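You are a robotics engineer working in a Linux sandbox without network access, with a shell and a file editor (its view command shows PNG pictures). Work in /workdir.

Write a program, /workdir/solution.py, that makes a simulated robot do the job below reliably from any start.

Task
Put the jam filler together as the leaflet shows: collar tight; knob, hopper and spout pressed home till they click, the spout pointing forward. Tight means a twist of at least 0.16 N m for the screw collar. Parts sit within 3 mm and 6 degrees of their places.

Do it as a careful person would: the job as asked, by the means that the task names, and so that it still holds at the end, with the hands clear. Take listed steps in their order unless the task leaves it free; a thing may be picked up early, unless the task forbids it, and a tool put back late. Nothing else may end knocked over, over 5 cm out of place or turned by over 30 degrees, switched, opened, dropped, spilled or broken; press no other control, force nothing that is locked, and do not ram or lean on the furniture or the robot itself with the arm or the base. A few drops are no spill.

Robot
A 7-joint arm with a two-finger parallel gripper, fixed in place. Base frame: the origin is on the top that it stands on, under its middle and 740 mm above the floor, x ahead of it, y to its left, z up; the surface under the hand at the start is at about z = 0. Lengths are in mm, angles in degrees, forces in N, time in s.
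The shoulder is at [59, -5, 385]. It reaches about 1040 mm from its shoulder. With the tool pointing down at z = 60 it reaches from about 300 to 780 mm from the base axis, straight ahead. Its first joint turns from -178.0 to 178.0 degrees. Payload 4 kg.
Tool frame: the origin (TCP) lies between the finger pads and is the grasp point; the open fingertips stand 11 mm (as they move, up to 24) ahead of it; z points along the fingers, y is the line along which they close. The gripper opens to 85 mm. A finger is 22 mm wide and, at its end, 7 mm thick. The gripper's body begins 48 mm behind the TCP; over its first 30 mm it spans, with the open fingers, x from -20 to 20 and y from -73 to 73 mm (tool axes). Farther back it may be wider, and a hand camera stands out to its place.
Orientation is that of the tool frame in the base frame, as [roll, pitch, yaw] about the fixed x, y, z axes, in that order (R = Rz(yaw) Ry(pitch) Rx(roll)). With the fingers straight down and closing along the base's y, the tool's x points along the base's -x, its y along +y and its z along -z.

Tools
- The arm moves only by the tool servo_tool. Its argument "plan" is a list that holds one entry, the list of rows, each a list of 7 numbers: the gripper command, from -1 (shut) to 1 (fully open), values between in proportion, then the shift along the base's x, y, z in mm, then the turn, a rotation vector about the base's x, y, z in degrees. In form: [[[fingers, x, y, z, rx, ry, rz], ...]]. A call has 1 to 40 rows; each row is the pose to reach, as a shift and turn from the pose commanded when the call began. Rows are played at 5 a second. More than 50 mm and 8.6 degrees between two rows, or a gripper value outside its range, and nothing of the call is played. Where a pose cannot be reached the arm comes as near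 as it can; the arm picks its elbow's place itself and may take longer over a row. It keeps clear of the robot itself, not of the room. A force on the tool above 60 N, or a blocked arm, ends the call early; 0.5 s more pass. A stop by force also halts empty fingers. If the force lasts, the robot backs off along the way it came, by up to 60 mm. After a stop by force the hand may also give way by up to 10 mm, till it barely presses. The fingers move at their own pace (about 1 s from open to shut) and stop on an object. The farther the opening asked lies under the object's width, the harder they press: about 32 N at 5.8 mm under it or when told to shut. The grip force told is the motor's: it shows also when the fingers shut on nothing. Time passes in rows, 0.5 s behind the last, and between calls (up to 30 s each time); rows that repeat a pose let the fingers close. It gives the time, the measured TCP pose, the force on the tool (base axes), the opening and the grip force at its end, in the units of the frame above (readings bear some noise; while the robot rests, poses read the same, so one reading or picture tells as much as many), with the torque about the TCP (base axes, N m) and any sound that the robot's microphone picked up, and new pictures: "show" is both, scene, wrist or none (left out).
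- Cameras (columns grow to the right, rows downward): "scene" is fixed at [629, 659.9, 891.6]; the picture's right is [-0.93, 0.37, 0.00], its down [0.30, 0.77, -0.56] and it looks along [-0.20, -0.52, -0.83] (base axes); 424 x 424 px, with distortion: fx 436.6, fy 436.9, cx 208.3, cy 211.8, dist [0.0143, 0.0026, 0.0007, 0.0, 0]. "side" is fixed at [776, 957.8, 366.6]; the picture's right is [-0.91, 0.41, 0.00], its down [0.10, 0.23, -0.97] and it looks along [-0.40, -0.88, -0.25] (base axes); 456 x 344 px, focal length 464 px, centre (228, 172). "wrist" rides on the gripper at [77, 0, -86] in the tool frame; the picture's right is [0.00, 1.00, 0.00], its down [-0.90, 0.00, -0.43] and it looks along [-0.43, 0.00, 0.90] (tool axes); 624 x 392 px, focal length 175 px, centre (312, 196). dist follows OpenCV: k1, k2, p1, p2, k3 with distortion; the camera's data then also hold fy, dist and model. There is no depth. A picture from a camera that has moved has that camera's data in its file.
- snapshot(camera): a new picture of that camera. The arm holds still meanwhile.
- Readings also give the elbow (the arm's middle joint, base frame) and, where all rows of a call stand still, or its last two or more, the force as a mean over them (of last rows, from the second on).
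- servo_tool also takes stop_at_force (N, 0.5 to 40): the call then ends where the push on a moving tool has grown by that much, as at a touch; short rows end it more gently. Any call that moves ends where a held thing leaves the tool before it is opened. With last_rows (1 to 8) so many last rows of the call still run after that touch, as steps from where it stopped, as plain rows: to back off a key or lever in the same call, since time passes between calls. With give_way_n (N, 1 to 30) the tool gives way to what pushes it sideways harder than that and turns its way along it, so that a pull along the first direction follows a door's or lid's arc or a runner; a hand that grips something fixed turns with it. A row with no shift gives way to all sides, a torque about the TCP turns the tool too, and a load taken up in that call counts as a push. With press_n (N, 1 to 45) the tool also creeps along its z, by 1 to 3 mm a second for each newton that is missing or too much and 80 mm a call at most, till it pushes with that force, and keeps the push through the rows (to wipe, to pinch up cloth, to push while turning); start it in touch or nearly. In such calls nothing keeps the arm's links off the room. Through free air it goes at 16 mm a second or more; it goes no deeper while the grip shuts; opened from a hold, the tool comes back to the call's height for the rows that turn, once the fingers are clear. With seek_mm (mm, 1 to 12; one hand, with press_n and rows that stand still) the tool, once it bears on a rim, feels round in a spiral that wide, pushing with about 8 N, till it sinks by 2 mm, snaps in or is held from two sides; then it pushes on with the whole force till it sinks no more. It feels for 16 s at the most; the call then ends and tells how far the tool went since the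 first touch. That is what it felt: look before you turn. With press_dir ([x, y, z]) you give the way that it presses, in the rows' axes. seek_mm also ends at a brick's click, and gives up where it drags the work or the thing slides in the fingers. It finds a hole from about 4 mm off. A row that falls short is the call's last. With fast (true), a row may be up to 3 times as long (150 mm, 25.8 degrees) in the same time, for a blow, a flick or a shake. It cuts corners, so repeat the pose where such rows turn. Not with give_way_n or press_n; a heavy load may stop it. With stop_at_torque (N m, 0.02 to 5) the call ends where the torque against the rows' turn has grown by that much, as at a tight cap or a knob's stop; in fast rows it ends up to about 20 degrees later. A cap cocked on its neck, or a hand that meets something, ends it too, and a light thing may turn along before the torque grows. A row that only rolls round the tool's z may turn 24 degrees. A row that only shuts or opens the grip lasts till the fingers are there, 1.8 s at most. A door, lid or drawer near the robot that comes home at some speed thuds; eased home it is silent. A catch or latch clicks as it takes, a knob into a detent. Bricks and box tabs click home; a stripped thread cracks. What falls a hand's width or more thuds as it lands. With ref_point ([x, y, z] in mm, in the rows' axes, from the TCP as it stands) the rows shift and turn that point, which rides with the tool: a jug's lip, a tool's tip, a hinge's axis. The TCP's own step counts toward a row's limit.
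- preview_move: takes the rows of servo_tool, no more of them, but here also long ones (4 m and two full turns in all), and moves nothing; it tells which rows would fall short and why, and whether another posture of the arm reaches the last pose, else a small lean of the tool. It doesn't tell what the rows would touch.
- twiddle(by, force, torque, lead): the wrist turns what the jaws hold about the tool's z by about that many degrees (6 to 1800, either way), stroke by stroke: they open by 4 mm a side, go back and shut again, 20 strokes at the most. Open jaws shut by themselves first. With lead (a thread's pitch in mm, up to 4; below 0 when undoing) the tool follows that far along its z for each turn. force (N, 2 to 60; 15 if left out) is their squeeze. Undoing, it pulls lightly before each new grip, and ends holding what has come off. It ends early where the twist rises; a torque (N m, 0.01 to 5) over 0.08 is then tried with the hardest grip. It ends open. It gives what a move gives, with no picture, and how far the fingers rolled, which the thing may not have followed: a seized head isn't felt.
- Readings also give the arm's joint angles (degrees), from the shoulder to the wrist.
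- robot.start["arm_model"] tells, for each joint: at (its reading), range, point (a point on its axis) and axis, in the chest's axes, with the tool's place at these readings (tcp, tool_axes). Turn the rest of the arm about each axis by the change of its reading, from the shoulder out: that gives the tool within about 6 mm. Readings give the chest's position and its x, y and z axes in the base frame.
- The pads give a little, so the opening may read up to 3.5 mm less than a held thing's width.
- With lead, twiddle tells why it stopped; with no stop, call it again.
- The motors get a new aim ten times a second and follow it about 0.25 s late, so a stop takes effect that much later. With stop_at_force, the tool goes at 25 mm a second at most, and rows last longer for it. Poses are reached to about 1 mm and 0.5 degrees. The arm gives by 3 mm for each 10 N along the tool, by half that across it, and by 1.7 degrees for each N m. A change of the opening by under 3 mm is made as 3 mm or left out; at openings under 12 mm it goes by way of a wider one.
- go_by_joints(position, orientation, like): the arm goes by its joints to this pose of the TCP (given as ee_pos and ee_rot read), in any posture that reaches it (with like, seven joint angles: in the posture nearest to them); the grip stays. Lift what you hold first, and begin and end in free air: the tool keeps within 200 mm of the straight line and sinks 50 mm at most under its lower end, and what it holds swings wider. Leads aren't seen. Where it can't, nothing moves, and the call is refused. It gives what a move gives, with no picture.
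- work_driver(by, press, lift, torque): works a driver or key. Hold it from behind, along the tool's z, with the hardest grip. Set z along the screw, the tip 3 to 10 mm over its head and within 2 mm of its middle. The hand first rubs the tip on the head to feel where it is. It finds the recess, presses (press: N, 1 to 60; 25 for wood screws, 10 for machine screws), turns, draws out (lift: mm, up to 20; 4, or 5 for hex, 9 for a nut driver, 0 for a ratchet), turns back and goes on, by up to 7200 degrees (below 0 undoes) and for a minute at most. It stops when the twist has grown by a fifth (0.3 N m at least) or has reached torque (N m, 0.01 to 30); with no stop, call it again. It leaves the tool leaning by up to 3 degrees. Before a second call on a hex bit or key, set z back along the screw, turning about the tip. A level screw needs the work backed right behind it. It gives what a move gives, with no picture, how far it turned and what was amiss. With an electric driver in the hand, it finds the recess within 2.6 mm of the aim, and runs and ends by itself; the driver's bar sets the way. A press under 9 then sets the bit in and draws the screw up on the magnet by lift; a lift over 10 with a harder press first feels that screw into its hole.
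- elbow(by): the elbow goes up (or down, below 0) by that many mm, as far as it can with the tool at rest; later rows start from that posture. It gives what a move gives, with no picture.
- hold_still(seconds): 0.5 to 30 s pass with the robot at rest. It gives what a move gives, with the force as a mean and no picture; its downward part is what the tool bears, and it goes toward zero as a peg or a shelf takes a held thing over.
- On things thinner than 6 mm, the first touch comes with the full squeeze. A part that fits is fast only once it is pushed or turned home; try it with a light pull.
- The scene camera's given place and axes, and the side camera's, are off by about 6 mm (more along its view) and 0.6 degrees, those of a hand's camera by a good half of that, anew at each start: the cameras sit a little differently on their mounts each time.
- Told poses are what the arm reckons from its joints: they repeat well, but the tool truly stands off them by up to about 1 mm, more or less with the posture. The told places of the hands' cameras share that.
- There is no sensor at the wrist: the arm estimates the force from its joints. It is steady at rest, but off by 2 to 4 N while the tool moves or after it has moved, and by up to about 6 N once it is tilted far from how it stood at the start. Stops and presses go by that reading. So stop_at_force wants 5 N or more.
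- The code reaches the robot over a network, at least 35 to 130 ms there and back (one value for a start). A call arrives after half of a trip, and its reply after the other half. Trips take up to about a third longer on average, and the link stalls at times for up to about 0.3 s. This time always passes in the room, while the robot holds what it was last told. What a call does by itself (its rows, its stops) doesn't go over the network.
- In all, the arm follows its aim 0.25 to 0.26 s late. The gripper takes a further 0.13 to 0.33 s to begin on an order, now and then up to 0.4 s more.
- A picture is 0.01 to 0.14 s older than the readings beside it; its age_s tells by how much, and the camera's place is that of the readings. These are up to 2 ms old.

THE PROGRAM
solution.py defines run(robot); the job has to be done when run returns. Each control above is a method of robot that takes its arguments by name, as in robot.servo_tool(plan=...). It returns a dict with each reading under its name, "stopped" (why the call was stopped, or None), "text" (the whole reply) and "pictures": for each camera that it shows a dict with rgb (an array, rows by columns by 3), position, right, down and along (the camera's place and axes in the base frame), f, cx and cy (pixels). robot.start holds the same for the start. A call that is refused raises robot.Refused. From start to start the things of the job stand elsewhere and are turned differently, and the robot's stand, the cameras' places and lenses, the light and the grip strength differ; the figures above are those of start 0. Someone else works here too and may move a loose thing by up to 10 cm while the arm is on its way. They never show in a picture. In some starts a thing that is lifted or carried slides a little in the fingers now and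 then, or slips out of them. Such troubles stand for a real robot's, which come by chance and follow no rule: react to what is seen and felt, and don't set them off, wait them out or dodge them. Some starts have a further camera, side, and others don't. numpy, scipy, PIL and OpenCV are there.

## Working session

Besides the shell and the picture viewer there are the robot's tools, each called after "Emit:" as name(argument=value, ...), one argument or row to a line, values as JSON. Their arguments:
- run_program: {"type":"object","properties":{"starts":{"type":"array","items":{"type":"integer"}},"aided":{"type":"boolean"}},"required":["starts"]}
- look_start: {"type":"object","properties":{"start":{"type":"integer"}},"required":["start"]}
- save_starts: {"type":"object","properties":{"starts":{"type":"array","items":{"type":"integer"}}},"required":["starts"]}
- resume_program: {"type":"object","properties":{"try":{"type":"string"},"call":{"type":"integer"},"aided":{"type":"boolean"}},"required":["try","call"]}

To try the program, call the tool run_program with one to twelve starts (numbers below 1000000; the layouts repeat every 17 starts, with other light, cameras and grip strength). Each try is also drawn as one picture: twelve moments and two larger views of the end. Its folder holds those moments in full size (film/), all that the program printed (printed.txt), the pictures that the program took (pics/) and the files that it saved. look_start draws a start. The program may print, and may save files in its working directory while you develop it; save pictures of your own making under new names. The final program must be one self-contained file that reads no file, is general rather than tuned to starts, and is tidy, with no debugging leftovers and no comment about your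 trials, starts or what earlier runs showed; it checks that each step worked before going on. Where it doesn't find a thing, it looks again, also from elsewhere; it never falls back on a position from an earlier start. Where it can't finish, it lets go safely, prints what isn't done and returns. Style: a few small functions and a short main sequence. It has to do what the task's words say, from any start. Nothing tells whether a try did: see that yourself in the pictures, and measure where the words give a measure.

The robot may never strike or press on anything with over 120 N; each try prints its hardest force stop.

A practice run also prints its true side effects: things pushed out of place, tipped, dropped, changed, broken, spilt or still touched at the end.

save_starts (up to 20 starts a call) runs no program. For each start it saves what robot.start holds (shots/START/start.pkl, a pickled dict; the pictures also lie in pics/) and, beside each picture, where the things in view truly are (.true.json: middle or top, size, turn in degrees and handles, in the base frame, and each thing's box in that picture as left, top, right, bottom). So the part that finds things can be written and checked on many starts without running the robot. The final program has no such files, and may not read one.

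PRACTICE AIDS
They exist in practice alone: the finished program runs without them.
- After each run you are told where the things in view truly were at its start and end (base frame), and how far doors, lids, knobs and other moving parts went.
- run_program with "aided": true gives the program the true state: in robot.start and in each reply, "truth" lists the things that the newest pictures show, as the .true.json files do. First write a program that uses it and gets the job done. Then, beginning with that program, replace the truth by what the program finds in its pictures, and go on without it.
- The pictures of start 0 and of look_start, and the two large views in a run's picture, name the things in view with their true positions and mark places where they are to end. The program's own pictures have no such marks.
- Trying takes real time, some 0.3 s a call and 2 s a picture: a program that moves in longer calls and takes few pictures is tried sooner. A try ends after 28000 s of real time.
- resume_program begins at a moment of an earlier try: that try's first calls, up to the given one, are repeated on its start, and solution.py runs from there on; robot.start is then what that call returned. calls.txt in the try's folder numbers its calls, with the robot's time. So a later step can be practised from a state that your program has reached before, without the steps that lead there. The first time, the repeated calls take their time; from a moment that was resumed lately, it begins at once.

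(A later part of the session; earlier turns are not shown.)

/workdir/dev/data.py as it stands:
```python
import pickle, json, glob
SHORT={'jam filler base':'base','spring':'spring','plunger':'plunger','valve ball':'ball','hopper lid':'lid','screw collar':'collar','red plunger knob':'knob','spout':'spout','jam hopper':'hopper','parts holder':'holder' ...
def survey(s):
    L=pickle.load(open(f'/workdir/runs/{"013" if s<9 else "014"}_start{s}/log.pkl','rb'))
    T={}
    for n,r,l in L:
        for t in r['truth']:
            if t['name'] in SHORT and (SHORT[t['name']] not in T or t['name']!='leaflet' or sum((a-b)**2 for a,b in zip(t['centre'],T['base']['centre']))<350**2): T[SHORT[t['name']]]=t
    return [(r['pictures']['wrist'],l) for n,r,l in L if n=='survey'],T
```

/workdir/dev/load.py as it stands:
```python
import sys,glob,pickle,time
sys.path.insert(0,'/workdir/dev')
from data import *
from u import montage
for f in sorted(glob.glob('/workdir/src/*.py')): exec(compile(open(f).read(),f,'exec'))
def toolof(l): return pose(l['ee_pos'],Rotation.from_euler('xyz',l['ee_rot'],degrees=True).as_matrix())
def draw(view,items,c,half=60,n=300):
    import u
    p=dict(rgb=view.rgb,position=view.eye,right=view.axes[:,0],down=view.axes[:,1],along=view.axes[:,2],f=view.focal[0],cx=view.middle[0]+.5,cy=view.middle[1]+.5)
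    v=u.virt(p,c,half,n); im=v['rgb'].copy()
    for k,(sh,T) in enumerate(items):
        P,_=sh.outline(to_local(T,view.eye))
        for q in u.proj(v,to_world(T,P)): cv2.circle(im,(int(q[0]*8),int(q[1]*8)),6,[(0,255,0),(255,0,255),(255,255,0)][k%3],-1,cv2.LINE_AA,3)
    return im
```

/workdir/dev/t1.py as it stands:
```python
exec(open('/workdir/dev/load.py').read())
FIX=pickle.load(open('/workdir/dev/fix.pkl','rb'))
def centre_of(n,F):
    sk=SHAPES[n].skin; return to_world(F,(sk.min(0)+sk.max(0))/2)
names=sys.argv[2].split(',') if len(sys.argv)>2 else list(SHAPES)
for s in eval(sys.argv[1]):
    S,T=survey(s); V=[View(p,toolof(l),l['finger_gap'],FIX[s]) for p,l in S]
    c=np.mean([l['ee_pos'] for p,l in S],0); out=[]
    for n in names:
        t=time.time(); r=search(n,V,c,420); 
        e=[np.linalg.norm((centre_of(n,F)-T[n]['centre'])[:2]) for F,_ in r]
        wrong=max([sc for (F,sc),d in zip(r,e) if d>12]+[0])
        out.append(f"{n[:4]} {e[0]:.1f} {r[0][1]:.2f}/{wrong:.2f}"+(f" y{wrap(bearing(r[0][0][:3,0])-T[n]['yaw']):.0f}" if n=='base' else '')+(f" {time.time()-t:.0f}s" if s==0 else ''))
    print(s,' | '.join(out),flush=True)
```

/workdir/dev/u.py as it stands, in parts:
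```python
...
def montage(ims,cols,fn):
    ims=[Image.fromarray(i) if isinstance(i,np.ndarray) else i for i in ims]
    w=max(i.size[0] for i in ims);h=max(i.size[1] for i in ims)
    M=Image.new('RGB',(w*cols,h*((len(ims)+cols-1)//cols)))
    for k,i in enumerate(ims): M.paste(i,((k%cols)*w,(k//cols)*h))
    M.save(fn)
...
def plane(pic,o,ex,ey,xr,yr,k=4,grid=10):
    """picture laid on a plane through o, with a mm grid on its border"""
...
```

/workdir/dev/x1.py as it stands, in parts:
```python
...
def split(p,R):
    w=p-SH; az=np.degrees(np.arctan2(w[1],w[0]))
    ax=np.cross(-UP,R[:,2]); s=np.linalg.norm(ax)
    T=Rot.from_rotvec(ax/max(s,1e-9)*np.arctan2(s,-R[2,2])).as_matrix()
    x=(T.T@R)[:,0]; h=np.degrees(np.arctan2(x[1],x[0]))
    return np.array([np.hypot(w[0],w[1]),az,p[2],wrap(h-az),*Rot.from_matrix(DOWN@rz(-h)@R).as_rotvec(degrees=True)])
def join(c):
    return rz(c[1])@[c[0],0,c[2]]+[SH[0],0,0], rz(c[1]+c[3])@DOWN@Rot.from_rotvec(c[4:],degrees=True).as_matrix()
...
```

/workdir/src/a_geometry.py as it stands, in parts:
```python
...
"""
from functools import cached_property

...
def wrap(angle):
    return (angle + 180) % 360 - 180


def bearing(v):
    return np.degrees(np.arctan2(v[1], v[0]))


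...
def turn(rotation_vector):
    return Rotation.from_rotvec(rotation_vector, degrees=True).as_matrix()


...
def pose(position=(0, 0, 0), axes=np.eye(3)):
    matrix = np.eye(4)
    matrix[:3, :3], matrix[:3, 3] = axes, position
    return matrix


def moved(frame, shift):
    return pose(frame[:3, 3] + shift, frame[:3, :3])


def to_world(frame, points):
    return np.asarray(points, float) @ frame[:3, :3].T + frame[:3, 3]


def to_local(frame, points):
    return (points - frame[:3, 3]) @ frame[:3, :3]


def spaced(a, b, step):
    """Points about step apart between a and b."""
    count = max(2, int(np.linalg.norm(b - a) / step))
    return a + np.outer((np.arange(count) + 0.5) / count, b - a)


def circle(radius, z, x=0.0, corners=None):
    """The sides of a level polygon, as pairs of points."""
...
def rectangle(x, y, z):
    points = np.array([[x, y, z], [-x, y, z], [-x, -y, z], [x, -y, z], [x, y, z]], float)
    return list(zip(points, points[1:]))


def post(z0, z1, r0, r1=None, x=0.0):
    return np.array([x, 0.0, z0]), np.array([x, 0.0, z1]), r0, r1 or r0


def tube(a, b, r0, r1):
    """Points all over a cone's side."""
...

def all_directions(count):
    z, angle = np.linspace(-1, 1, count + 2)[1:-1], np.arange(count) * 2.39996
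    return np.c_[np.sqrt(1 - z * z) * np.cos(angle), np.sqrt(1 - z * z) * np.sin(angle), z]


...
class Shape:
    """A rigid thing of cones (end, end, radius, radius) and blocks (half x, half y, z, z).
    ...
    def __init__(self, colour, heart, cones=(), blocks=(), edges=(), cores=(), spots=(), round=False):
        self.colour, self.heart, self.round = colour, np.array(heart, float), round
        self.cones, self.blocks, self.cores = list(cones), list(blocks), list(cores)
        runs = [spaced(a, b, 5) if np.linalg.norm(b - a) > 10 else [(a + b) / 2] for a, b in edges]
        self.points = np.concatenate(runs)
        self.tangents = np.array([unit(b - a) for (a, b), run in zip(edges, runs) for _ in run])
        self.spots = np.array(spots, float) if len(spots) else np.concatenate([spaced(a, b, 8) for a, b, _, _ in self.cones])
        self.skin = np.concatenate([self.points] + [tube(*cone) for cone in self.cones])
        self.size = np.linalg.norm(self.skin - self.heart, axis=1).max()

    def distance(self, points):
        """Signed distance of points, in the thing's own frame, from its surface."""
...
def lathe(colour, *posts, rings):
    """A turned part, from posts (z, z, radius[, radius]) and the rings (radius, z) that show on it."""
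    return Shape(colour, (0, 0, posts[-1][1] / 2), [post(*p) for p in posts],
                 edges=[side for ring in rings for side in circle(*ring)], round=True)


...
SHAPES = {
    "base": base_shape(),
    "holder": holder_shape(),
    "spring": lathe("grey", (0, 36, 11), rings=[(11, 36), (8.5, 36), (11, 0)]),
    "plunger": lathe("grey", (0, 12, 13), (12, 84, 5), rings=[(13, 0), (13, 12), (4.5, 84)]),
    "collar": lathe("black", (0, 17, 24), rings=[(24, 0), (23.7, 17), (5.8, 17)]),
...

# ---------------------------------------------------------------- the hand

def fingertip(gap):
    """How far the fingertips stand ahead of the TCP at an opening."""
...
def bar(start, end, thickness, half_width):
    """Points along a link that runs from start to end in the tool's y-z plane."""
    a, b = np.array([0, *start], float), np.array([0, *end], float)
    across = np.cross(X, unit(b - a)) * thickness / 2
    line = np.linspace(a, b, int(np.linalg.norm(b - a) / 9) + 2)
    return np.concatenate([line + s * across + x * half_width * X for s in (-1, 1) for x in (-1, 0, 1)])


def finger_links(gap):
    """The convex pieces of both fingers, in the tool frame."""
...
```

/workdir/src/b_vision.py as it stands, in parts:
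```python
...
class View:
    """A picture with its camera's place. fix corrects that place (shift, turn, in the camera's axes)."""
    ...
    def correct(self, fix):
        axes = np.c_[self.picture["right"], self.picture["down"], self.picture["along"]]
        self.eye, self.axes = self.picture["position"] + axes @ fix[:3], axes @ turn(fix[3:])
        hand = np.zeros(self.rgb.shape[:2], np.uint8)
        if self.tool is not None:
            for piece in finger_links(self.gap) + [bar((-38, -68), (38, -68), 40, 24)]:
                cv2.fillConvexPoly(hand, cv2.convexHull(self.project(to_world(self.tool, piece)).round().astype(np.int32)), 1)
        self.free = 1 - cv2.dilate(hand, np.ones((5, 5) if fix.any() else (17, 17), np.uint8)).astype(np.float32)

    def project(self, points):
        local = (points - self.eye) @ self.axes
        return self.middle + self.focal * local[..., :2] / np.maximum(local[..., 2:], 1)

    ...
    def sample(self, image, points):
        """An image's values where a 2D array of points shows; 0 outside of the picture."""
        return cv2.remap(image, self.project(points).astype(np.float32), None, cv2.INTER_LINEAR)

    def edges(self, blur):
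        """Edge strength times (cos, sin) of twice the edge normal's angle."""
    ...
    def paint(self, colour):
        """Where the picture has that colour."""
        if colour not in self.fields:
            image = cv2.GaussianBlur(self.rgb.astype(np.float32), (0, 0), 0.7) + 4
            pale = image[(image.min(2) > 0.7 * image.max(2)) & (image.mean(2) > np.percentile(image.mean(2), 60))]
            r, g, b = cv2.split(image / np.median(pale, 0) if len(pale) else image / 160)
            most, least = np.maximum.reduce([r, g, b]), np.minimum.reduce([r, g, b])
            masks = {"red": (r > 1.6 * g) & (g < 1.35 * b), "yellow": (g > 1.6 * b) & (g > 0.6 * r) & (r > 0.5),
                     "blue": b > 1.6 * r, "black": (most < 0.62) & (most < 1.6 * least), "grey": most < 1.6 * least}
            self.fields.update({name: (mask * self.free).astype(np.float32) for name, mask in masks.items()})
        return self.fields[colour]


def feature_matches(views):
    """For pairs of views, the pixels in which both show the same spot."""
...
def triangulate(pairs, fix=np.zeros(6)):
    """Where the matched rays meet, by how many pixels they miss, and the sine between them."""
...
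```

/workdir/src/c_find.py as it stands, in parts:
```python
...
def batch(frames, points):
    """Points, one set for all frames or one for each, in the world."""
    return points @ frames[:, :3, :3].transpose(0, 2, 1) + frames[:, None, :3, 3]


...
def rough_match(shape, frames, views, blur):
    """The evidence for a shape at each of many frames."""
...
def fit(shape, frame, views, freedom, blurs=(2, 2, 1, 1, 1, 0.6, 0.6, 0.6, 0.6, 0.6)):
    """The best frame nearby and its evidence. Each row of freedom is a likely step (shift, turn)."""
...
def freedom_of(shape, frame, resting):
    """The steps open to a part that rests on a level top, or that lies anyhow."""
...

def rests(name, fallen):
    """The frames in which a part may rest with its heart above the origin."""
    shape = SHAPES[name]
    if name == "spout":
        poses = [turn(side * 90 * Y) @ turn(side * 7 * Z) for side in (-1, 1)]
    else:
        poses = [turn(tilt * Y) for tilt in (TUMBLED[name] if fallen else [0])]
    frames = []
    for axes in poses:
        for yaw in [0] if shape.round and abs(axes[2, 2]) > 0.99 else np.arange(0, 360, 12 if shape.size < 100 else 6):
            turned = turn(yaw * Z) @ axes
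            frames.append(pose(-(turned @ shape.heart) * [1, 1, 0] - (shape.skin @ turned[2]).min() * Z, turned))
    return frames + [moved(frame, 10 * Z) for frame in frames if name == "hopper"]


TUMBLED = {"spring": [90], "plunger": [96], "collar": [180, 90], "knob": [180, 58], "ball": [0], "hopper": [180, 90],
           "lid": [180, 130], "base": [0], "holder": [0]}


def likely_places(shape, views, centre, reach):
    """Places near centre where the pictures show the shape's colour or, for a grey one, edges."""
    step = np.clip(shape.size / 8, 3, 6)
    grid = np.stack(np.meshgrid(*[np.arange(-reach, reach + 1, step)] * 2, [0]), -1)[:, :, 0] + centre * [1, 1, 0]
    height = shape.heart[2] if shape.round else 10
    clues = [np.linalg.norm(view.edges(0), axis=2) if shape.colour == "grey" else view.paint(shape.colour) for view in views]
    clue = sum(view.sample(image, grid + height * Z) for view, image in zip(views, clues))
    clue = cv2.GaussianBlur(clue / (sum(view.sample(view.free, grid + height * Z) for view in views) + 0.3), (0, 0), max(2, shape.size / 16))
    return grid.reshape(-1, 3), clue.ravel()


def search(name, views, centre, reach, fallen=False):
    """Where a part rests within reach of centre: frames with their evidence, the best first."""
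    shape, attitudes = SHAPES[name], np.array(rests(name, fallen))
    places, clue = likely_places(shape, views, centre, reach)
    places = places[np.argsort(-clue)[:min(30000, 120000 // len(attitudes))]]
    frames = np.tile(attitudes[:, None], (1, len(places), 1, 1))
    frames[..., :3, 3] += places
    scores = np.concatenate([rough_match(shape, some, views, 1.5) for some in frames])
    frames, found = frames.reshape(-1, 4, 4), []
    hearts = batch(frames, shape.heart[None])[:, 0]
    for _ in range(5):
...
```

View /workdir/v/a.png

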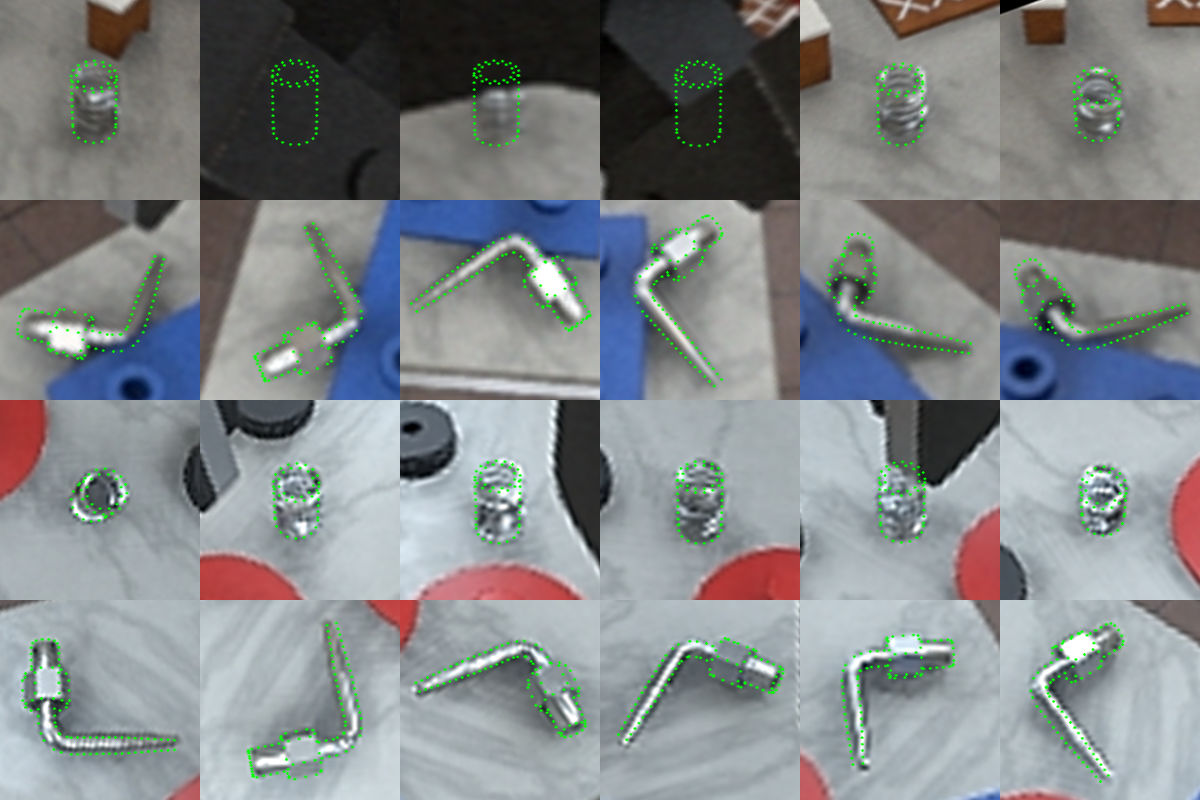

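```bash
cd /workdir && python - <<'E'
s=open('src/a_geometry.py').read()
s=s.replace('''lathe("grey", (0, 36, 11), rings=[(11, 36), (8.5, 36), (11, 0)])''','''lathe("grey", (0, 36, 11), rings=[(8.5, 36)] + [(11, z) for z in range(0, 37, 9)])''')
open('src/a_geometry.py','w').write(s)
E
(python dev/t1.py "range(0,17,2)" > v/o1.txt &  python dev/t1.py "range(1,17,2)" > v/o2.txt; wait); sort -n v/o1.txt v/o2.txt
```

```text
0 base 1.8 0.42/0.23 y0 16s | hold 0.9 0.39/0.28 12s | spri 234.2 0.14/0.14 3s | plun 2.3 0.28/0.15 2s | coll 3.8 0.44/0.09 2s | knob 4.6 0.42/0.18 2s | spou 494.5 0.23/0.23 14s | ball 2.4 0.36/0.16 3s | hopp 2.2 0.42/0.10 4s | lid 2.2 0.42/0.12 2s
1 base 1.6 0.39/0.16 y0 | hold 1.5 0.38/0.24 | spri 289.6 0.17/0.17 | plun 2.2 0.30/0.13 | coll 1.3 0.50/0.11 | knob 2.0 0.42/0.15 | spou 2.7 0.23/0.21 | ball 1.6 0.33/0.00 | hopp 1.9 0.42/0.11 | lid 1.3 0.36/0.11
2 base 1.2 0.46/0.17 y0 | hold 1.3 0.44/0.32 | spri 301.1 0.17/0.17 | plun 0.3 0.30/0.14 | coll 1.7 0.54/0.11 | knob 2.7 0.40/0.17 | spou 534.4 0.25/0.25 | ball 1.1 0.34/0.08 | hopp 1.2 0.46/0.10 | lid 1.0 0.45/0.09
3 base 2.1 0.43/0.20 y0 | hold 2.1 0.40/0.00 | spri 264.2 0.19/0.19 | plun 2.0 0.30/0.14 | coll 1.6 0.48/0.09 | knob 0.9 0.45/0.18 | spou 416.2 0.21/0.21 | ball 2.4 0.32/0.21 | hopp 1.9 0.43/0.15 | lid 1.9 0.42/0.10
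4 base 1.6 0.43/0.17 y-0 | hold 1.8 0.41/0.26 | spri 212.3 0.17/0.17 | plun 1.5 0.28/0.16 | coll 1.7 0.51/0.11 | knob 2.3 0.45/0.18 | spou 441.2 0.22/0.22 | ball 1.2 0.33/0.15 | hopp 1.9 0.45/0.10 | lid 2.1 0.41/0.10
5 base 2.1 0.45/0.17 y0 | hold 1.4 0.42/0.00 | spri 2.0 0.20/0.17 | plun 0.9 0.30/0.16 | coll 2.4 0.48/0.12 | knob 4.2 0.38/0.16 | spou 240.5 0.24/0.24 | ball 0.3 0.37/0.16 | hopp 1.8 0.45/0.11 | lid 1.6 0.39/0.13
6 base 1.0 0.44/0.16 y0 | hold 1.6 0.41/0.33 | spri 194.0 0.17/0.17 | plun 1.1 0.28/0.18 | coll 1.5 0.50/0.09 | knob 3.3 0.35/0.17 | spou 509.9 0.21/0.21 | ball 1.9 0.37/0.12 | hopp 2.2 0.44/0.10 | lid 1.5 0.41/0.11
7 base 2.2 0.44/0.17 y-0 | hold 2.3 0.46/0.30 | spri 210.1 0.21/0.21 | plun 2.5 0.27/0.13 | coll 3.1 0.41/0.09 | knob 2.7 0.50/0.17 | spou 282.8 0.22/0.22 | ball 2.8 0.36/0.18 | hopp 1.6 0.47/0.13 | lid 3.0 0.39/0.12
8 base 2.1 0.39/0.18 y-0 | hold 1.5 0.36/0.21 | spri 387.9 0.18/0.18 | plun 1.3 0.27/0.15 | coll 2.1 0.46/0.11 | knob 3.7 0.43/0.17 | spou 414.2 0.22/0.22 | ball 0.9 0.31/0.19 | hopp 1.7 0.42/0.12 | lid 2.0 0.36/0.13
9 base 1.8 0.41/0.18 y0 | hold 2.3 0.37/0.00 | spri 462.8 0.17/0.17 | plun 2.0 0.28/0.16 | coll 2.6 0.47/0.08 | knob 3.4 0.44/0.19 | spou 422.4 0.21/0.21 | ball 1.2 0.28/0.00 | hopp 2.2 0.47/0.10 | lid 2.1 0.41/0.12
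10 base 1.5 0.43/0.15 y0 | hold 1.8 0.40/0.00 | spri 139.3 0.22/0.22 | plun 1.0 0.32/0.17 | coll 1.5 0.43/0.11 | knob 1.5 0.46/0.18 | spou 422.5 0.25/0.25 | ball 1.6 0.31/0.17 | hopp 1.3 0.44/0.11 | lid 1.9 0.41/0.12
11 base 1.6 0.42/0.20 y0 | hold 2.7 0.40/0.00 | spri 275.8 0.15/0.15 | plun 1.1 0.27/0.14 | coll 0.5 0.47/0.09 | knob 1.8 0.43/0.17 | spou 542.3 0.22/0.22 | ball 1.1 0.29/0.15 | hopp 1.4 0.42/0.10 | lid 1.2 0.41/0.11
12 base 1.7 0.44/0.17 y-0 | hold 1.7 0.32/0.19 | spri 330.0 0.21/0.21 | plun 1.9 0.31/0.14 | coll 2.8 0.45/0.12 | knob 3.5 0.45/0.17 | spou 413.8 0.22/0.22 | ball 1.2 0.38/0.16 | hopp 2.0 0.46/0.13 | lid 2.7 0.38/0.11
13 base 1.8 0.44/0.18 y-0 | hold 1.4 0.41/0.00 | spri 51.0 0.17/0.17 | plun 1.4 0.26/0.16 | coll 1.1 0.50/0.10 | knob 1.1 0.41/0.23 | spou 294.8 0.21/0.21 | ball 1.9 0.35/0.16 | hopp 1.2 0.46/0.11 | lid 1.2 0.41/0.10
14 base 1.5 0.44/0.21 y0 | hold 2.4 0.40/0.00 | spri 2.5 0.16/0.12 | plun 1.7 0.27/0.16 | coll 2.1 0.51/0.10 | knob 1.6 0.44/0.17 | spou 523.5 0.22/0.22 | ball 2.0 0.37/0.13 | hopp 2.1 0.46/0.12 | lid 1.5 0.43/0.12
15 base 2.3 0.38/0.16 y-0 | hold 0.9 0.39/0.00 | spri 272.3 0.18/0.18 | plun 3.3 0.30/0.15 | coll 2.3 0.44/0.16 | knob 1.1 0.46/0.19 | spou 184.2 0.25/0.25 | ball 2.5 0.31/0.13 | hopp 1.0 0.44/0.11 | lid 2.2 0.42/0.15
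16 base 1.6 0.40/0.15 y0 | hold 0.7 0.39/0.26 | spri 383.7 0.16/0.16 | plun 2.2 0.26/0.15 | coll 2.7 0.48/0.09 | knob 1.3 0.45/0.18 | spou 552.9 0.22/0.22 | ball 1.1 0.36/0.15 | hopp 1.4 0.40/0.10 | lid 1.5 0.41/0.12
```

```bash
cd /workdir && cat > dev/t2.py <<'E'
exec(open('/workdir/dev/load.py').read())
FIX=pickle.load(open('/workdir/dev/fix.pkl','rb'))
ims=[]
for s in eval(sys.argv[1]):
    S,T=survey(s); V=[View(p,toolof(l),l['finger_gap'],FIX[s]) for p,l in S]
    c=np.mean([l['ee_pos'] for p,l in S],0)
    for n in sys.argv[2].split(','):
        r=search(n,V,c,420)
        for F,sc in r[:3]:
            h=to_world(F,SHAPES[n].heart)
            v=max(V,key=lambda v:v.sample(v.free,h[None,None])[0,0]-np.linalg.norm(v.eye-h)/1e4)
            ims.append(draw(v,[(SHAPES[n],F)],h,70,200))
montage(ims,6,'/workdir/v/a.png')
E
python dev/t2.py "[0,3,7,10]" spring,spout
```

```text
(no output)
```

View /workdir/v/a.png

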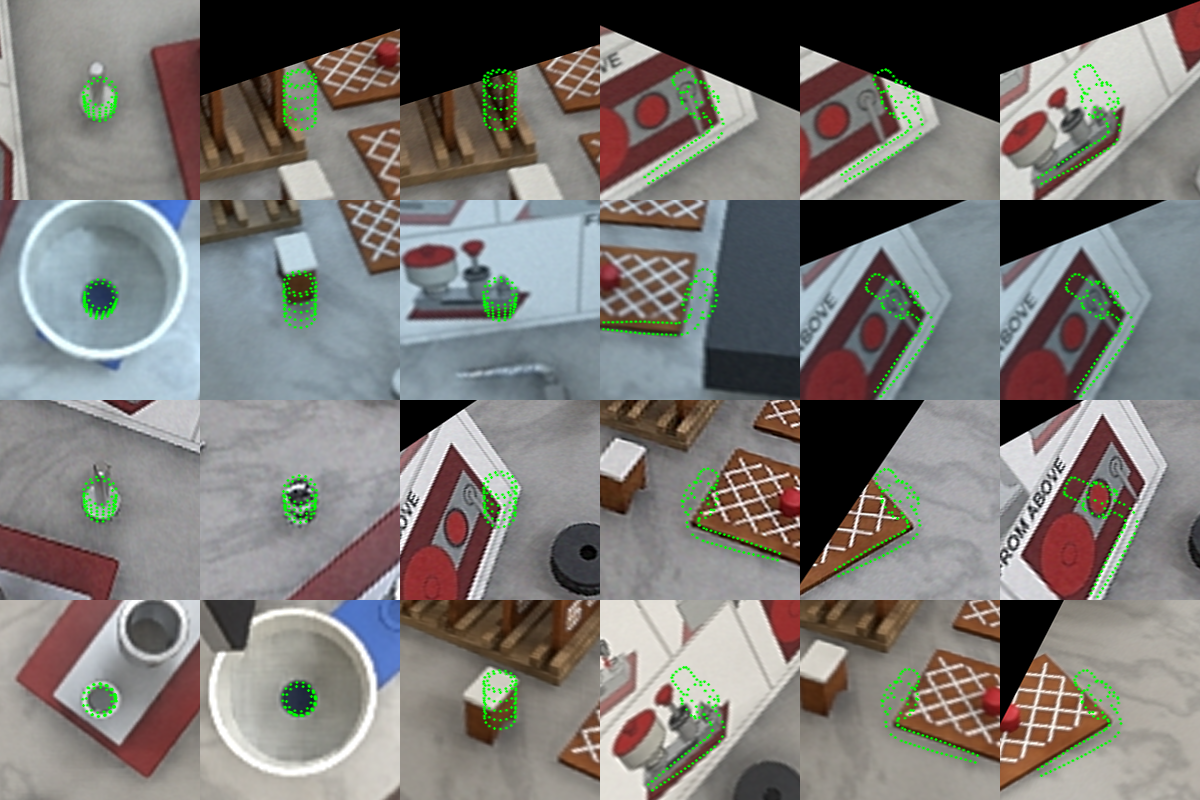

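```bash
cd /workdir && cat > dev/t3.py <<'E'
exec(open('/workdir/dev/load.py').read())
FIX=pickle.load(open('/workdir/dev/fix.pkl','rb'))
ims=[]
for s in eval(sys.argv[1]):
    S,T=survey(s); V=[View(p,toolof(l),l['finger_gap'],FIX[s]) for p,l in S]
    B=pose([*T['base']['centre'][:2],0],turn(Z*T['base']['yaw']))
    P,miss,sine=triangulate(feature_matches(V)); P=P[(abs(miss)<1)&(sine>.12)&(P[:,2]>8)]
    cnt=np.array([len(x) for x in cKDTree(P).query_ball_point(P,25)])
    g=np.stack(np.meshgrid(np.arange(-480,480,2.),np.arange(400,-500,-2.),[0]),-1)[:,:,0]; G=to_world(B,g)
    w=[v.sample(v.free,G)/(np.linalg.norm(G-v.eye,axis=2)/400)**12 for v in V]
    im=(sum(v.sample(v.rgb,G)*k[...,None] for v,k in zip(V,w))/(sum(w)[...,None]+1e-9)).astype(np.uint8).copy()
    for p,c in zip(to_local(B,P),cnt):
        col=cv2.applyColorMap(np.uint8([[min(255,p[2])]]),cv2.COLORMAP_JET)[0,0][::-1].tolist()
        cv2.circle(im,(int((p[0]+480)/2),int((400-p[1])/2)),2 if c>=3 else 4,col,-1 if c>=3 else 1)
    ims.append(im)
montage(ims,3,'/workdir/v/a.png')
E
python dev/t3.py "[0,3,7,10,13,14]"
```

```text
(no output)
```

View /workdir/v/a.png

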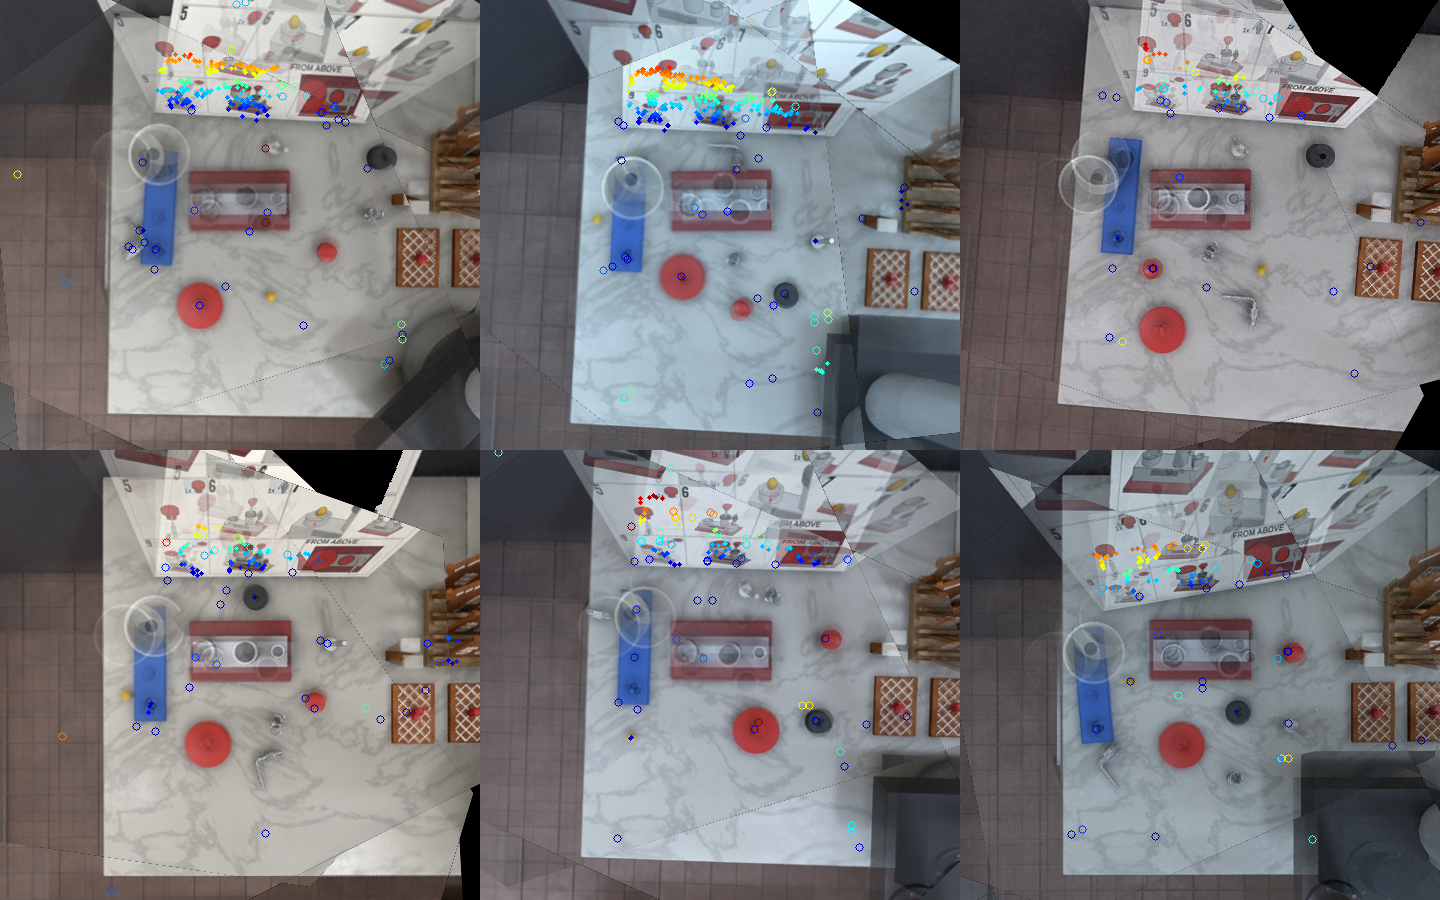

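```bash
cd /workdir && cat > dev/t3.py <<'E'
exec(open('/workdir/dev/load.py').read())
import u
ims=[]
for s in eval(sys.argv[1]):
    st=pickle.load(open(f'/workdir/shots/{s}/start.pkl','rb')); p=st['pictures']['scene']
    im=u.plane(p,[0,0,100],X,Y,(-250,300),(-250,250),k=.8,grid=50); ims.append(im)
    print(s,st['arm_model'][0] if isinstance(st['arm_model'],list) else str(st['arm_model'])[:200])
montage(ims,3,'/workdir/v/a.png')
E
python dev/t3.py "[0,3,7,10,13,14]"
```

```text
0 {'at': [-8.39, 29.6, -47.63, 88.08, 22.68, 72.28, 137.48], 'range': [[-175.0, 175.0], [-126.0, 126.0], [-175.0, 175.0], [2.0, 145.0], [-175.0, 175.0], [-117.0, 117.0], [-175.0, 175.0]], 'point': [[60.
3 {'at': [-42.03, 21.27, 4.27, 88.62, -1.68, 70.22, -133.52], 'range': [[-175.0, 175.0], [-126.0, 126.0], [-175.0, 175.0], [2.0, 145.0], [-175.0, 175.0], [-117.0, 117.0], [-175.0, 175.0]], 'point': [[60
7 {'at': [-111.22, 27.68, 5.88, 87.12, -2.95, 65.35, -62.32], 'range': [[-175.0, 175.0], [-126.0, 126.0], [-175.0, 175.0], [2.0, 145.0], [-175.0, 175.0], [-117.0, 117.0], [-175.0, 175.0]], 'point': [[60
10 {'at': [24.85, 34.84, 45.29, 90.69, -26.49, 65.68, -153.57], 'range': [[-175.0, 175.0], [-126.0, 126.0], [-175.0, 175.0], [2.0, 145.0], [-175.0, 175.0], [-117.0, 117.0], [-175.0, 175.0]], 'point': [[6
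13 {'at': [8.8, 33.42, -32.01, 83.96, 18.37, 67.85, 136.52], 'range': [[-175.0, 175.0], [-126.0, 126.0], [-175.0, 175.0], [2.0, 145.0], [-175.0, 175.0], [-117.0, 117.0], [-175.0, 175.0]], 'point': [[60.0
14 {'at': [77.86, 22.02, -5.86, 89.99, 2.36, 68.12, 95.9], 'range': [[-175.0, 175.0], [-126.0, 126.0], [-175.0, 175.0], [2.0, 145.0], [-175.0, 175.0], [-117.0, 117.0], [-175.0, 175.0]], 'point': [[60.0, 
```

View /workdir/v/a.png

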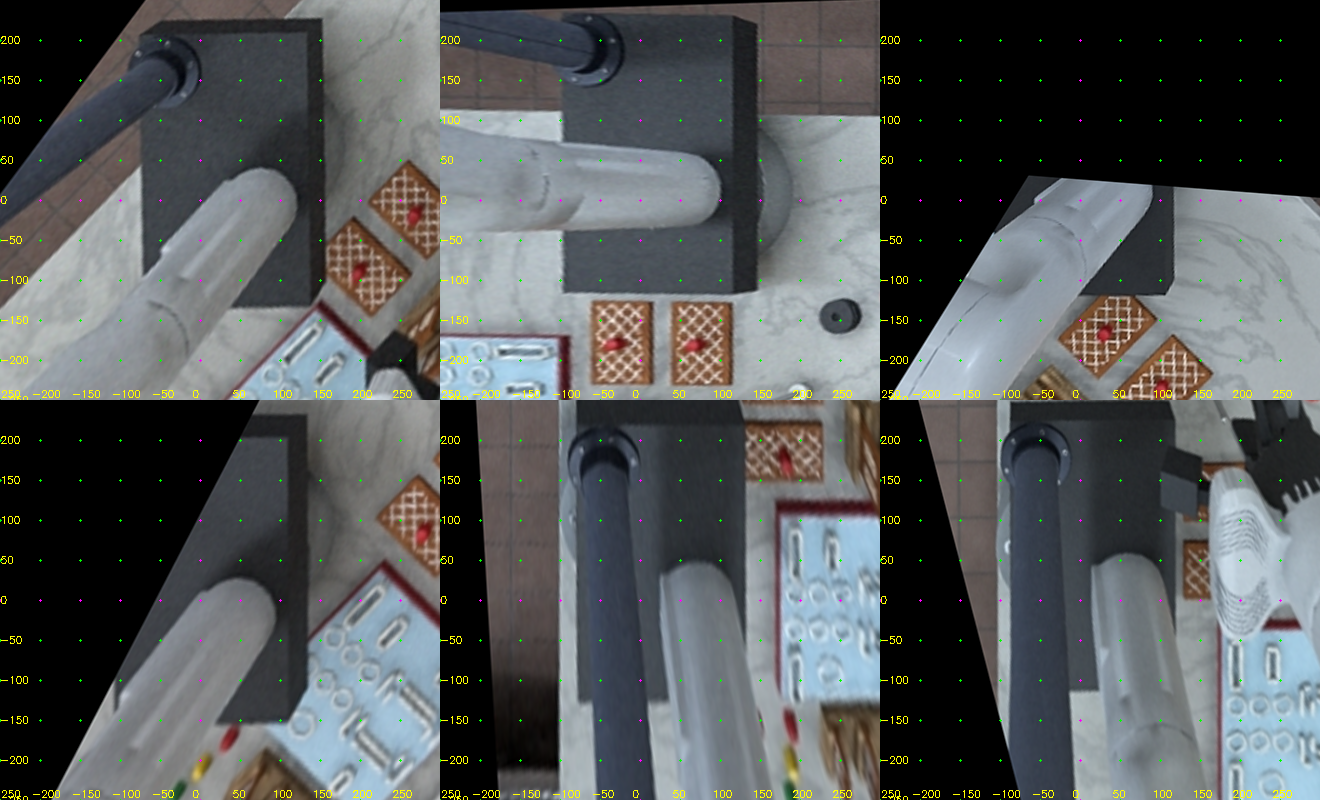

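```bash
cd /workdir
python - <<'E'
s=open('src/a_geometry.py').read()
s=s.replace('''        self.skin = np.concatenate([self.points] + [tube(*cone) for cone in self.cones])
''','''        self.pieces = [tube(*cone) for cone in self.cones + self.cores] + [slab(*block) for block in self.blocks]
        self.skin = np.concatenate(self.pieces)
''')
s=s.replace('''def all_directions''','''def slab(x, y, z0, z1):
    """Points along a block's level edges."""
    return np.concatenate([np.linspace(a, b, 12) for z in (z0, z1) for a, b in rectangle(x, y, z)])


def all_directions''')
s=s.replace("self.points = np.concatenate(runs)\n","self.points = np.concatenate(runs + [np.zeros((0, 3))])\n")
s=s.replace("for _ in run])\n","for _ in run]).reshape(-1, 3)\n")
s=s.replace("if len(spots) else np.concatenate([spaced(a, b, 8) for a, b, _, _ in self.cones])","if len(spots) else np.array([p for a, b, _, _ in self.cones for p in spaced(a, b, 8)])")
s=s.replace('''

# ---------------------------------------------------------------- the hand''','''
# The robot's pedestal, column and pole.
STAND = [(Shape("black", (0, 0, 50), blocks=[(115, 182, 0, 100)]), pose((15, 52, 0))),
         (Shape("grey", (0, 0, 260), [post(100, 430, 55)]), pose((60, 0, 0))),
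         (Shape("black", (0, 0, 500), [post(100, 900, 35)]), pose((-50, 180, 0)))]


# ---------------------------------------------------------------- the hand''')
open('src/a_geometry.py','w').write(s)

s=open('src/b_vision.py').read()
old=s[s.index("        hand = np.zeros"):s.index("    def project")]
new='''        self.free = np.ones(self.rgb.shape[:2], np.float32)
        if self.tool is not None:
            hand = finger_links(self.gap) + [bar((-38, -68), (38, -68), 40, 24)]
            self.free = self.without([to_world(self.tool, piece) for piece in hand], 2 if fix.any() else 8).free

    def without(self, pieces, margin=2):
        """The same view with convex pieces blotted out."""
        blot, view = np.zeros(self.free.shape, np.uint8), copy(self)
        for piece in pieces:
            ahead = piece[(piece - self.eye) @ self.axes[:, 2] > 10]
            if len(ahead):
                cv2.fillConvexPoly(blot, cv2.convexHull(self.project(ahead).round().astype(np.int32)), 1)
        view.free = self.free * (1 - cv2.dilate(blot, np.ones((2 * margin + 1,) * 2, np.uint8)))
        view.fields = {}
        return view

'''
s=s.replace(old,new)
s=s.replace('''"blue": b > 1.6 * r, "black"''','''"brown": (r > 1.7 * b) & (g > 1.25 * b) & (g < 0.8 * r) & (g < 0.8),
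                     "blue": b > 1.6 * r, "black"''')
open('src/b_vision.py','w').write(s)
s=open('src/a_geometry.py').read()
s=s.replace("from functools import","from copy import copy\nfrom functools import")
open('src/a_geometry.py','w').write(s)
E
cat > src/d_scene.py <<'E'


# ---------------------------------------------------------------- the scene

def find_leaflet(points):
    """The leaning sheet on which most of the points above the top lie, as a shape and its frame."""
    points, best = points[(points[:, 2] > 20) & (points[:, 2] < 280)], []
    for yaw in range(0, 360, 2):
        axes = turn(yaw * Z) @ turn(63 * X)
        offsets = points @ axes[:, 2]
        near = abs(offsets[:, None] - offsets) < 5
        if len(points) and near.sum(1).max() > len(best):
            best, frame = points[near[near.sum(1).argmax()]], pose(axes=axes)
    if len(best) < 12:
        return []
    across, _, offset = to_local(frame, best).T
    left, right = np.percentile(across, [2, 98])
    foot = np.array([(left + right) / 2, -offset.mean() * frame[2, 2] / frame[2, 1], offset.mean()])
    half_width = max(430 - (right - left) / 2, 230)
    return [(Shape("grey", (0, 0, 0), blocks=[(half_width, 152, -8, 2)]), moved(frame, to_world(frame, foot + 149 * Y)))]


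def find_clutter(views, centre):
    """Points in the space that the brown things of the neighbouring job may take up."""
    steps = np.arange(-450, 451, 9)
    grid = np.stack(np.meshgrid(steps, steps, np.arange(8, 120, 14)), -1).reshape(len(steps), -1, 3) + centre * [1, 1, 0]
    brown = sum(view.sample(cv2.morphologyEx(view.paint("brown"), cv2.MORPH_CLOSE, np.ones((7, 7))), grid) for view in views)
    sight = sum(view.sample(view.free, grid) for view in views)
    taken = (brown > 0.7 * sight) & (sight > 1.5)
    return grid[np.logical_and.accumulate(taken.reshape(len(steps), len(steps), -1), 2).reshape(taken.shape)]


class Scene:
    """What is known to stand on the top: the job's things by name, and others to keep clear of."""

    def __init__(self):
        self.frames, self.others, self.clutter = {}, STAND, cKDTree(np.zeros((1, 3)))

    def things(self, but=()):
        return [(SHAPES[name], frame) for name, frame in self.frames.items() if name not in but] + self.others

    def clearance(self, points, but=(), most=40):
        """How far each point is from the nearest thing, up to most."""
        flat = points.reshape(-1, 3)
        room = np.minimum(self.clutter.query(flat, distance_upper_bound=most + 6)[0] - 6, most)
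        for shape, frame in self.things(but):
            local = to_local(frame, flat)
            near = ((local > shape.skin.min(0) - most) & (local < shape.skin.max(0) + most)).all(1)
            if near.any():
                room[near] = np.minimum(room[near], shape.distance(local[near]))
        return room.reshape(points.shape[:-1])

    def level(self, places):
        """The height of the top, or of the plate that lies on it, at each place."""
        height = np.zeros(len(places))
        for name in {"base", "holder"} & set(self.frames):
            local = abs(to_local(self.frames[name], places))
            for x, y, _, top in SHAPES[name].blocks:
                height[(local[:, 0] < x) & (local[:, 1] < y)] = top
        return height

    def unexplained(self, views, name):
        """The views without what is known to be something other than the named part."""
        pieces = [to_world(frame, piece) for shape, frame in self.things([name, "holder"])
                  for piece in shape.pieces if piece[:, 2].max() > 10.5 or not shape.blocks or shape.colour == "grey"]
        views = [view.without(pieces, 1) for view in views]
        for view in views:
            view.free *= 1 - cv2.dilate(cv2.morphologyEx(view.paint("brown"), cv2.MORPH_OPEN, np.ones((2, 2))), np.ones((9, 9)))
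            view.fields = {}
        return views
E
python - <<'E'
s=open('/workdir/src/c_find.py').read()
old=s[s.index("def rests("):]
new='''def rests(name, fallen):
    """The frames in which a part may rest with its heart above the origin."""
    shape, frames = SHAPES[name], []
    for tilt, roll in USUAL_RESTS.get(name, [(0, 0)]) + FALLEN_RESTS.get(name, []) * fallen:
        axes = turn(tilt * Y) @ turn(roll * Z)
        lowest = ((shape.pieces[-1] if name == "spout" else shape.skin) @ axes[2]).min()
        for yaw in [0] if shape.round and tilt % 180 == 0 else np.arange(0, 360, 12 if shape.size < 100 else 6):
            turned = turn(yaw * Z) @ axes
            frames.append(pose(-(turned @ shape.heart) * [1, 1, 0] - lowest * Z, turned))
    return np.array(frames)


# Tilt and roll of a part as it lies: the spout on either side or with its nozzle over the table's edge.
USUAL_RESTS = {"spout": [(90, 7), (-90, -7), (90, 90)]}
FALLEN_RESTS = {"spring": [(90, 0)], "plunger": [(96, 0)], "collar": [(180, 0), (90, 0)], "knob": [(180, 0), (58, 0)],
                "hopper": [(180, 0), (90, 0)], "lid": [(180, 0), (130, 0)]}


def likely_places(shape, views, centre, reach):
    """Places near centre, first those where the pictures show the shape's colour or, for a grey one, edges."""
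    steps = np.arange(-reach, reach + 1, np.clip(shape.size / 8, 3, 6))
    grid = np.stack(np.meshgrid(steps, steps, [0]), -1)[:, :, 0] + centre * [1, 1, 0]
    raised = grid + (shape.heart[2] if shape.round else 10) * Z
    clues = [np.linalg.norm(view.edges(0), axis=2) if shape.colour == "grey" else view.paint(shape.colour) for view in views]
    clue = sum(view.sample(image, raised) for view, image in zip(views, clues))
    clue = clue / (sum(view.sample(view.free, raised) for view in views) + 0.15 * len(views))
    clue = cv2.GaussianBlur(clue, (0, 0), max(2, shape.size / 16))
    return grid.reshape(-1, 3)[np.argsort(-clue.ravel())]


def search(name, views, scene, centre, reach, fallen=False):
    """Where a part rests within reach of centre: frames with their evidence, the best first."""
    shape, attitudes, views = SHAPES[name], rests(name, fallen), scene.unexplained(views, name)
    places = likely_places(shape, views, centre, reach)[:min(30000, 200000 // len(attitudes))]
    frames = np.tile(attitudes[:, None], (1, len(places), 1, 1))
    frames[..., :3, 3] += places + np.outer(scene.level(places), Z) * (not shape.blocks)
    scores = np.concatenate([rough_match(shape, some, views, 1) for some in frames])
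    frames, found = frames.reshape(-1, 4, 4), []
    hearts = batch(frames, shape.heart[None])[:, 0]
    for _ in range(8 if name == "spout" else 4):
        best = scores.argmax()
        found.append(fit(shape, frames[best], views, freedom_of(shape, frames[best], name != "spout")))
        alike = (frames[:, :3, :3] * frames[best, :3, :3]).sum((1, 2)) > 2.5
        scores[alike & (np.linalg.norm(hearts - hearts[best], axis=1) < 10 + shape.size / 4)] = -1
    return sorted(found, key=lambda item: -item[1])
'''
s=s.replace(old,new)
open('/workdir/src/c_find.py','w').write(s)
E
cat > dev/t1.py <<'E'
exec(open('/workdir/dev/load.py').read())
FIX=pickle.load(open('/workdir/dev/fix.pkl','rb'))
def centre_of(n,F):
    sk=SHAPES[n].skin; return to_world(F,(sk.min(0)+sk.max(0))/2)
for s in eval(sys.argv[1]):
    S,T=survey(s); V=[View(p,toolof(l),l['finger_gap'],FIX[s]) for p,l in S]
    c=np.mean([l['ee_pos'] for p,l in S],0); out=[]
    sc=Scene()
    P,miss,sine=triangulate(feature_matches(V)); lf=find_leaflet(P[(abs(miss)<1)&(sine>.12)]); sc.others=STAND+lf
    cl=find_clutter(V,c); 
    out.append(f"leaf {lf[0][0].blocks[0][0]:.0f} {to_local(lf[0][1],np.array(T['leaflet']['centre'])).round()} {wrap(bearing(lf[0][1][:3,0])-T['leaflet']['yaw']):.0f} cl {len(cl)}")
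    cache=f'/workdir/dev/fr{s}.pkl'
    names=['base','holder','hopper','lid','collar','knob','ball','plunger','spout','spring']
    if len(sys.argv)>2:
        sc.frames=pickle.load(open(cache,'rb')); names=sys.argv[2].split(',')
        for n in names: sc.frames.pop(n,None)
    for n in names:
        t=time.time(); r=search(n,V,sc,c,420); sc.frames[n]=r[0][0]
        e=[np.linalg.norm((centre_of(n,F)-T[n]['centre'])) for F,_ in r]
        wrong=max([x for (F,x),d in zip(r,e) if d>12]+[0]); right=max([x for (F,x),d in zip(r,e) if d<=12]+[0])
        if n in('spout','spring','plunger') or e[0]>12 or wrong>.6*right: out.append(f"{n[:4]} {e[0]:.1f} {right:.2f}/{wrong:.2f}"+(f" {time.time()-t:.0f}s" if s==0 else ''))
    if len(sys.argv)==2: pickle.dump(sc.frames,open(cache,'wb'))
    print(s,' | '.join(out),flush=True)
E
cat > dev/par.sh <<'E'
export OMP_NUM_THREADS=1 OPENBLAS_NUM_THREADS=1
(python $1 "range(0,17,2)" $2 > v/o1.txt 2>&1 &  python $1 "range(1,17,2)" $2 > v/o2.txt 2>&1; wait); sort -n -s v/o1.txt v/o2.txt
E
time sh dev/par.sh dev/t1.py
```

```text
0 leaf 296 [ 63.  12. -23.] -1 cl 324 | hold 8.1 0.39/0.28 11s | plun 2.4 0.29/0.10 3s | spou 2.8 0.25/0.21 14s | spri 3.4 0.12/0.09 3s
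1 leaf 327 [ 98.  15. -29.] -2 cl 78 | plun 2.1 0.30/0.09 | spou 3.7 0.28/0.20 | spri 2.1 0.12/0.08
2 leaf 311 [ 81.  11. -22.] -1 cl 250 | hold 8.1 0.44/0.32 | plun 0.2 0.30/0.10 | spou 0.8 0.25/0.22 | spri 2.7 0.15/0.11
3 leaf 275 [ 26.  11. -20.] -1 cl 44 | plun 2.1 0.30/0.09 | spou 144.2 0.00/0.24 | spri 1.4 0.13/0.08
4 leaf 256 [ 23.  12. -22.] 0 cl 215 | plun 1.6 0.29/0.11 | spou 95.1 0.22/0.23 | spri 152.9 0.13/0.15
5 leaf 254 [ 22.  12. -23.] -1 cl 414 | plun 1.0 0.30/0.14 | spou 3.4 0.25/0.21 | spri 2.1 0.20/0.11
6 leaf 297 [ 65.   9. -18.] 0 cl 181 | plun 1.1 0.28/0.11 | spou 2.8 0.25/0.20 | spri 0.9 0.16/0.13
7 leaf 292 [ 61.  11. -20.] -1 cl 420 | hold 8.3 0.46/0.30 | plun 2.5 0.27/0.10 | spou 2.1 0.24/0.21 | spri 1.7 0.20/0.09
8 leaf 254 [ 21.  13. -24.] 0 cl 165 | plun 1.4 0.27/0.09 | spou 261.8 0.00/0.19 | spri 144.8 0.14/0.17
9 leaf 290 [ 58.  12. -23.] 0 cl 25 | plun 2.1 0.28/0.10 | spou 16.1 0.00/0.23 | spri 2.0 0.17/0.11
10 leaf 303 [ 33.  13. -24.] 1 cl 520 | hold 8.2 0.40/0.30 | plun 1.0 0.32/0.09 | spou 272.9 0.20/0.21 | spri 277.9 0.14/0.14
11 leaf 295 [ 59.  13. -24.] -2 cl 334 | hold 8.5 0.40/0.30 | plun 1.0 0.27/0.09 | spou 2.8 0.23/0.23 | spri 1.0 0.14/0.08
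12 leaf 265 [ 31.  13. -25.] -1 cl 278 | plun 1.8 0.31/0.09 | spou 6.5 0.24/0.21 | spri 2.2 0.17/0.10
13 leaf 250 [ 16.  11. -22.] -2 cl 97 | plun 1.4 0.26/0.09 | spou 189.1 0.00/0.19 | spri 2.1 0.16/0.12
14 leaf 292 [ 66.  12. -23.] -2 cl 92 | plun 1.8 0.27/0.08 | spou 144.0 0.21/0.21 | spri 2.6 0.16/0.09
15 leaf 317 [ 83.  15. -28.] -2 cl 2 | plun 3.4 0.30/0.15 | spou 285.1 0.00/0.27 | spri 272.3 0.14/0.18
16 leaf 256 [ 25.  12. -24.] -1 cl 73 | plun 2.2 0.26/0.10 | spou 94.2 0.00/0.22 | spri 197.8 0.15/0.16
real	8m11.282s
user	14m55.804s
sys	0m30.366s
```

```bash
cd /workdir && cat > dev/t3.py <<'E'
exec(open('/workdir/dev/load.py').read())
FIX=pickle.load(open('/workdir/dev/fix.pkl','rb'))
ims=[];ims2=[];ims3=[]
for s in [3,4,8,9,10,13,15,16]:
    S,T=survey(s); V=[View(p,toolof(l),l['finger_gap'],FIX[s]) for p,l in S]
    F=pickle.load(open(f'/workdir/dev/fr{s}.pkl','rb'))['spout']
    for h,it,out in((to_world(F,SHAPES['spout'].heart),[(SHAPES['spout'],F)],ims),(np.array(T['spout']['centre']),[],ims2)):
        v=max(V,key=lambda v:v.sample(v.free,h[None,None])[0,0]-np.linalg.norm(v.eye-h)/1e4)
        out.append(draw(v,it,h,80,170))
    im=np.sqrt(v.rgb.astype(np.float32)); med=np.sqrt(cv2.medianBlur(v.rgb,15).astype(np.float32))
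    d=np.abs(im-med).mean(2); v.rgb=np.dstack([np.clip(d*100,0,255).astype(np.uint8)]*3); ims3.append(draw(v,[],h,80,170))
montage(ims+ims2+ims3,8,'/workdir/v/a.png')
E
python dev/t3.py
```

```text
(no output)
```

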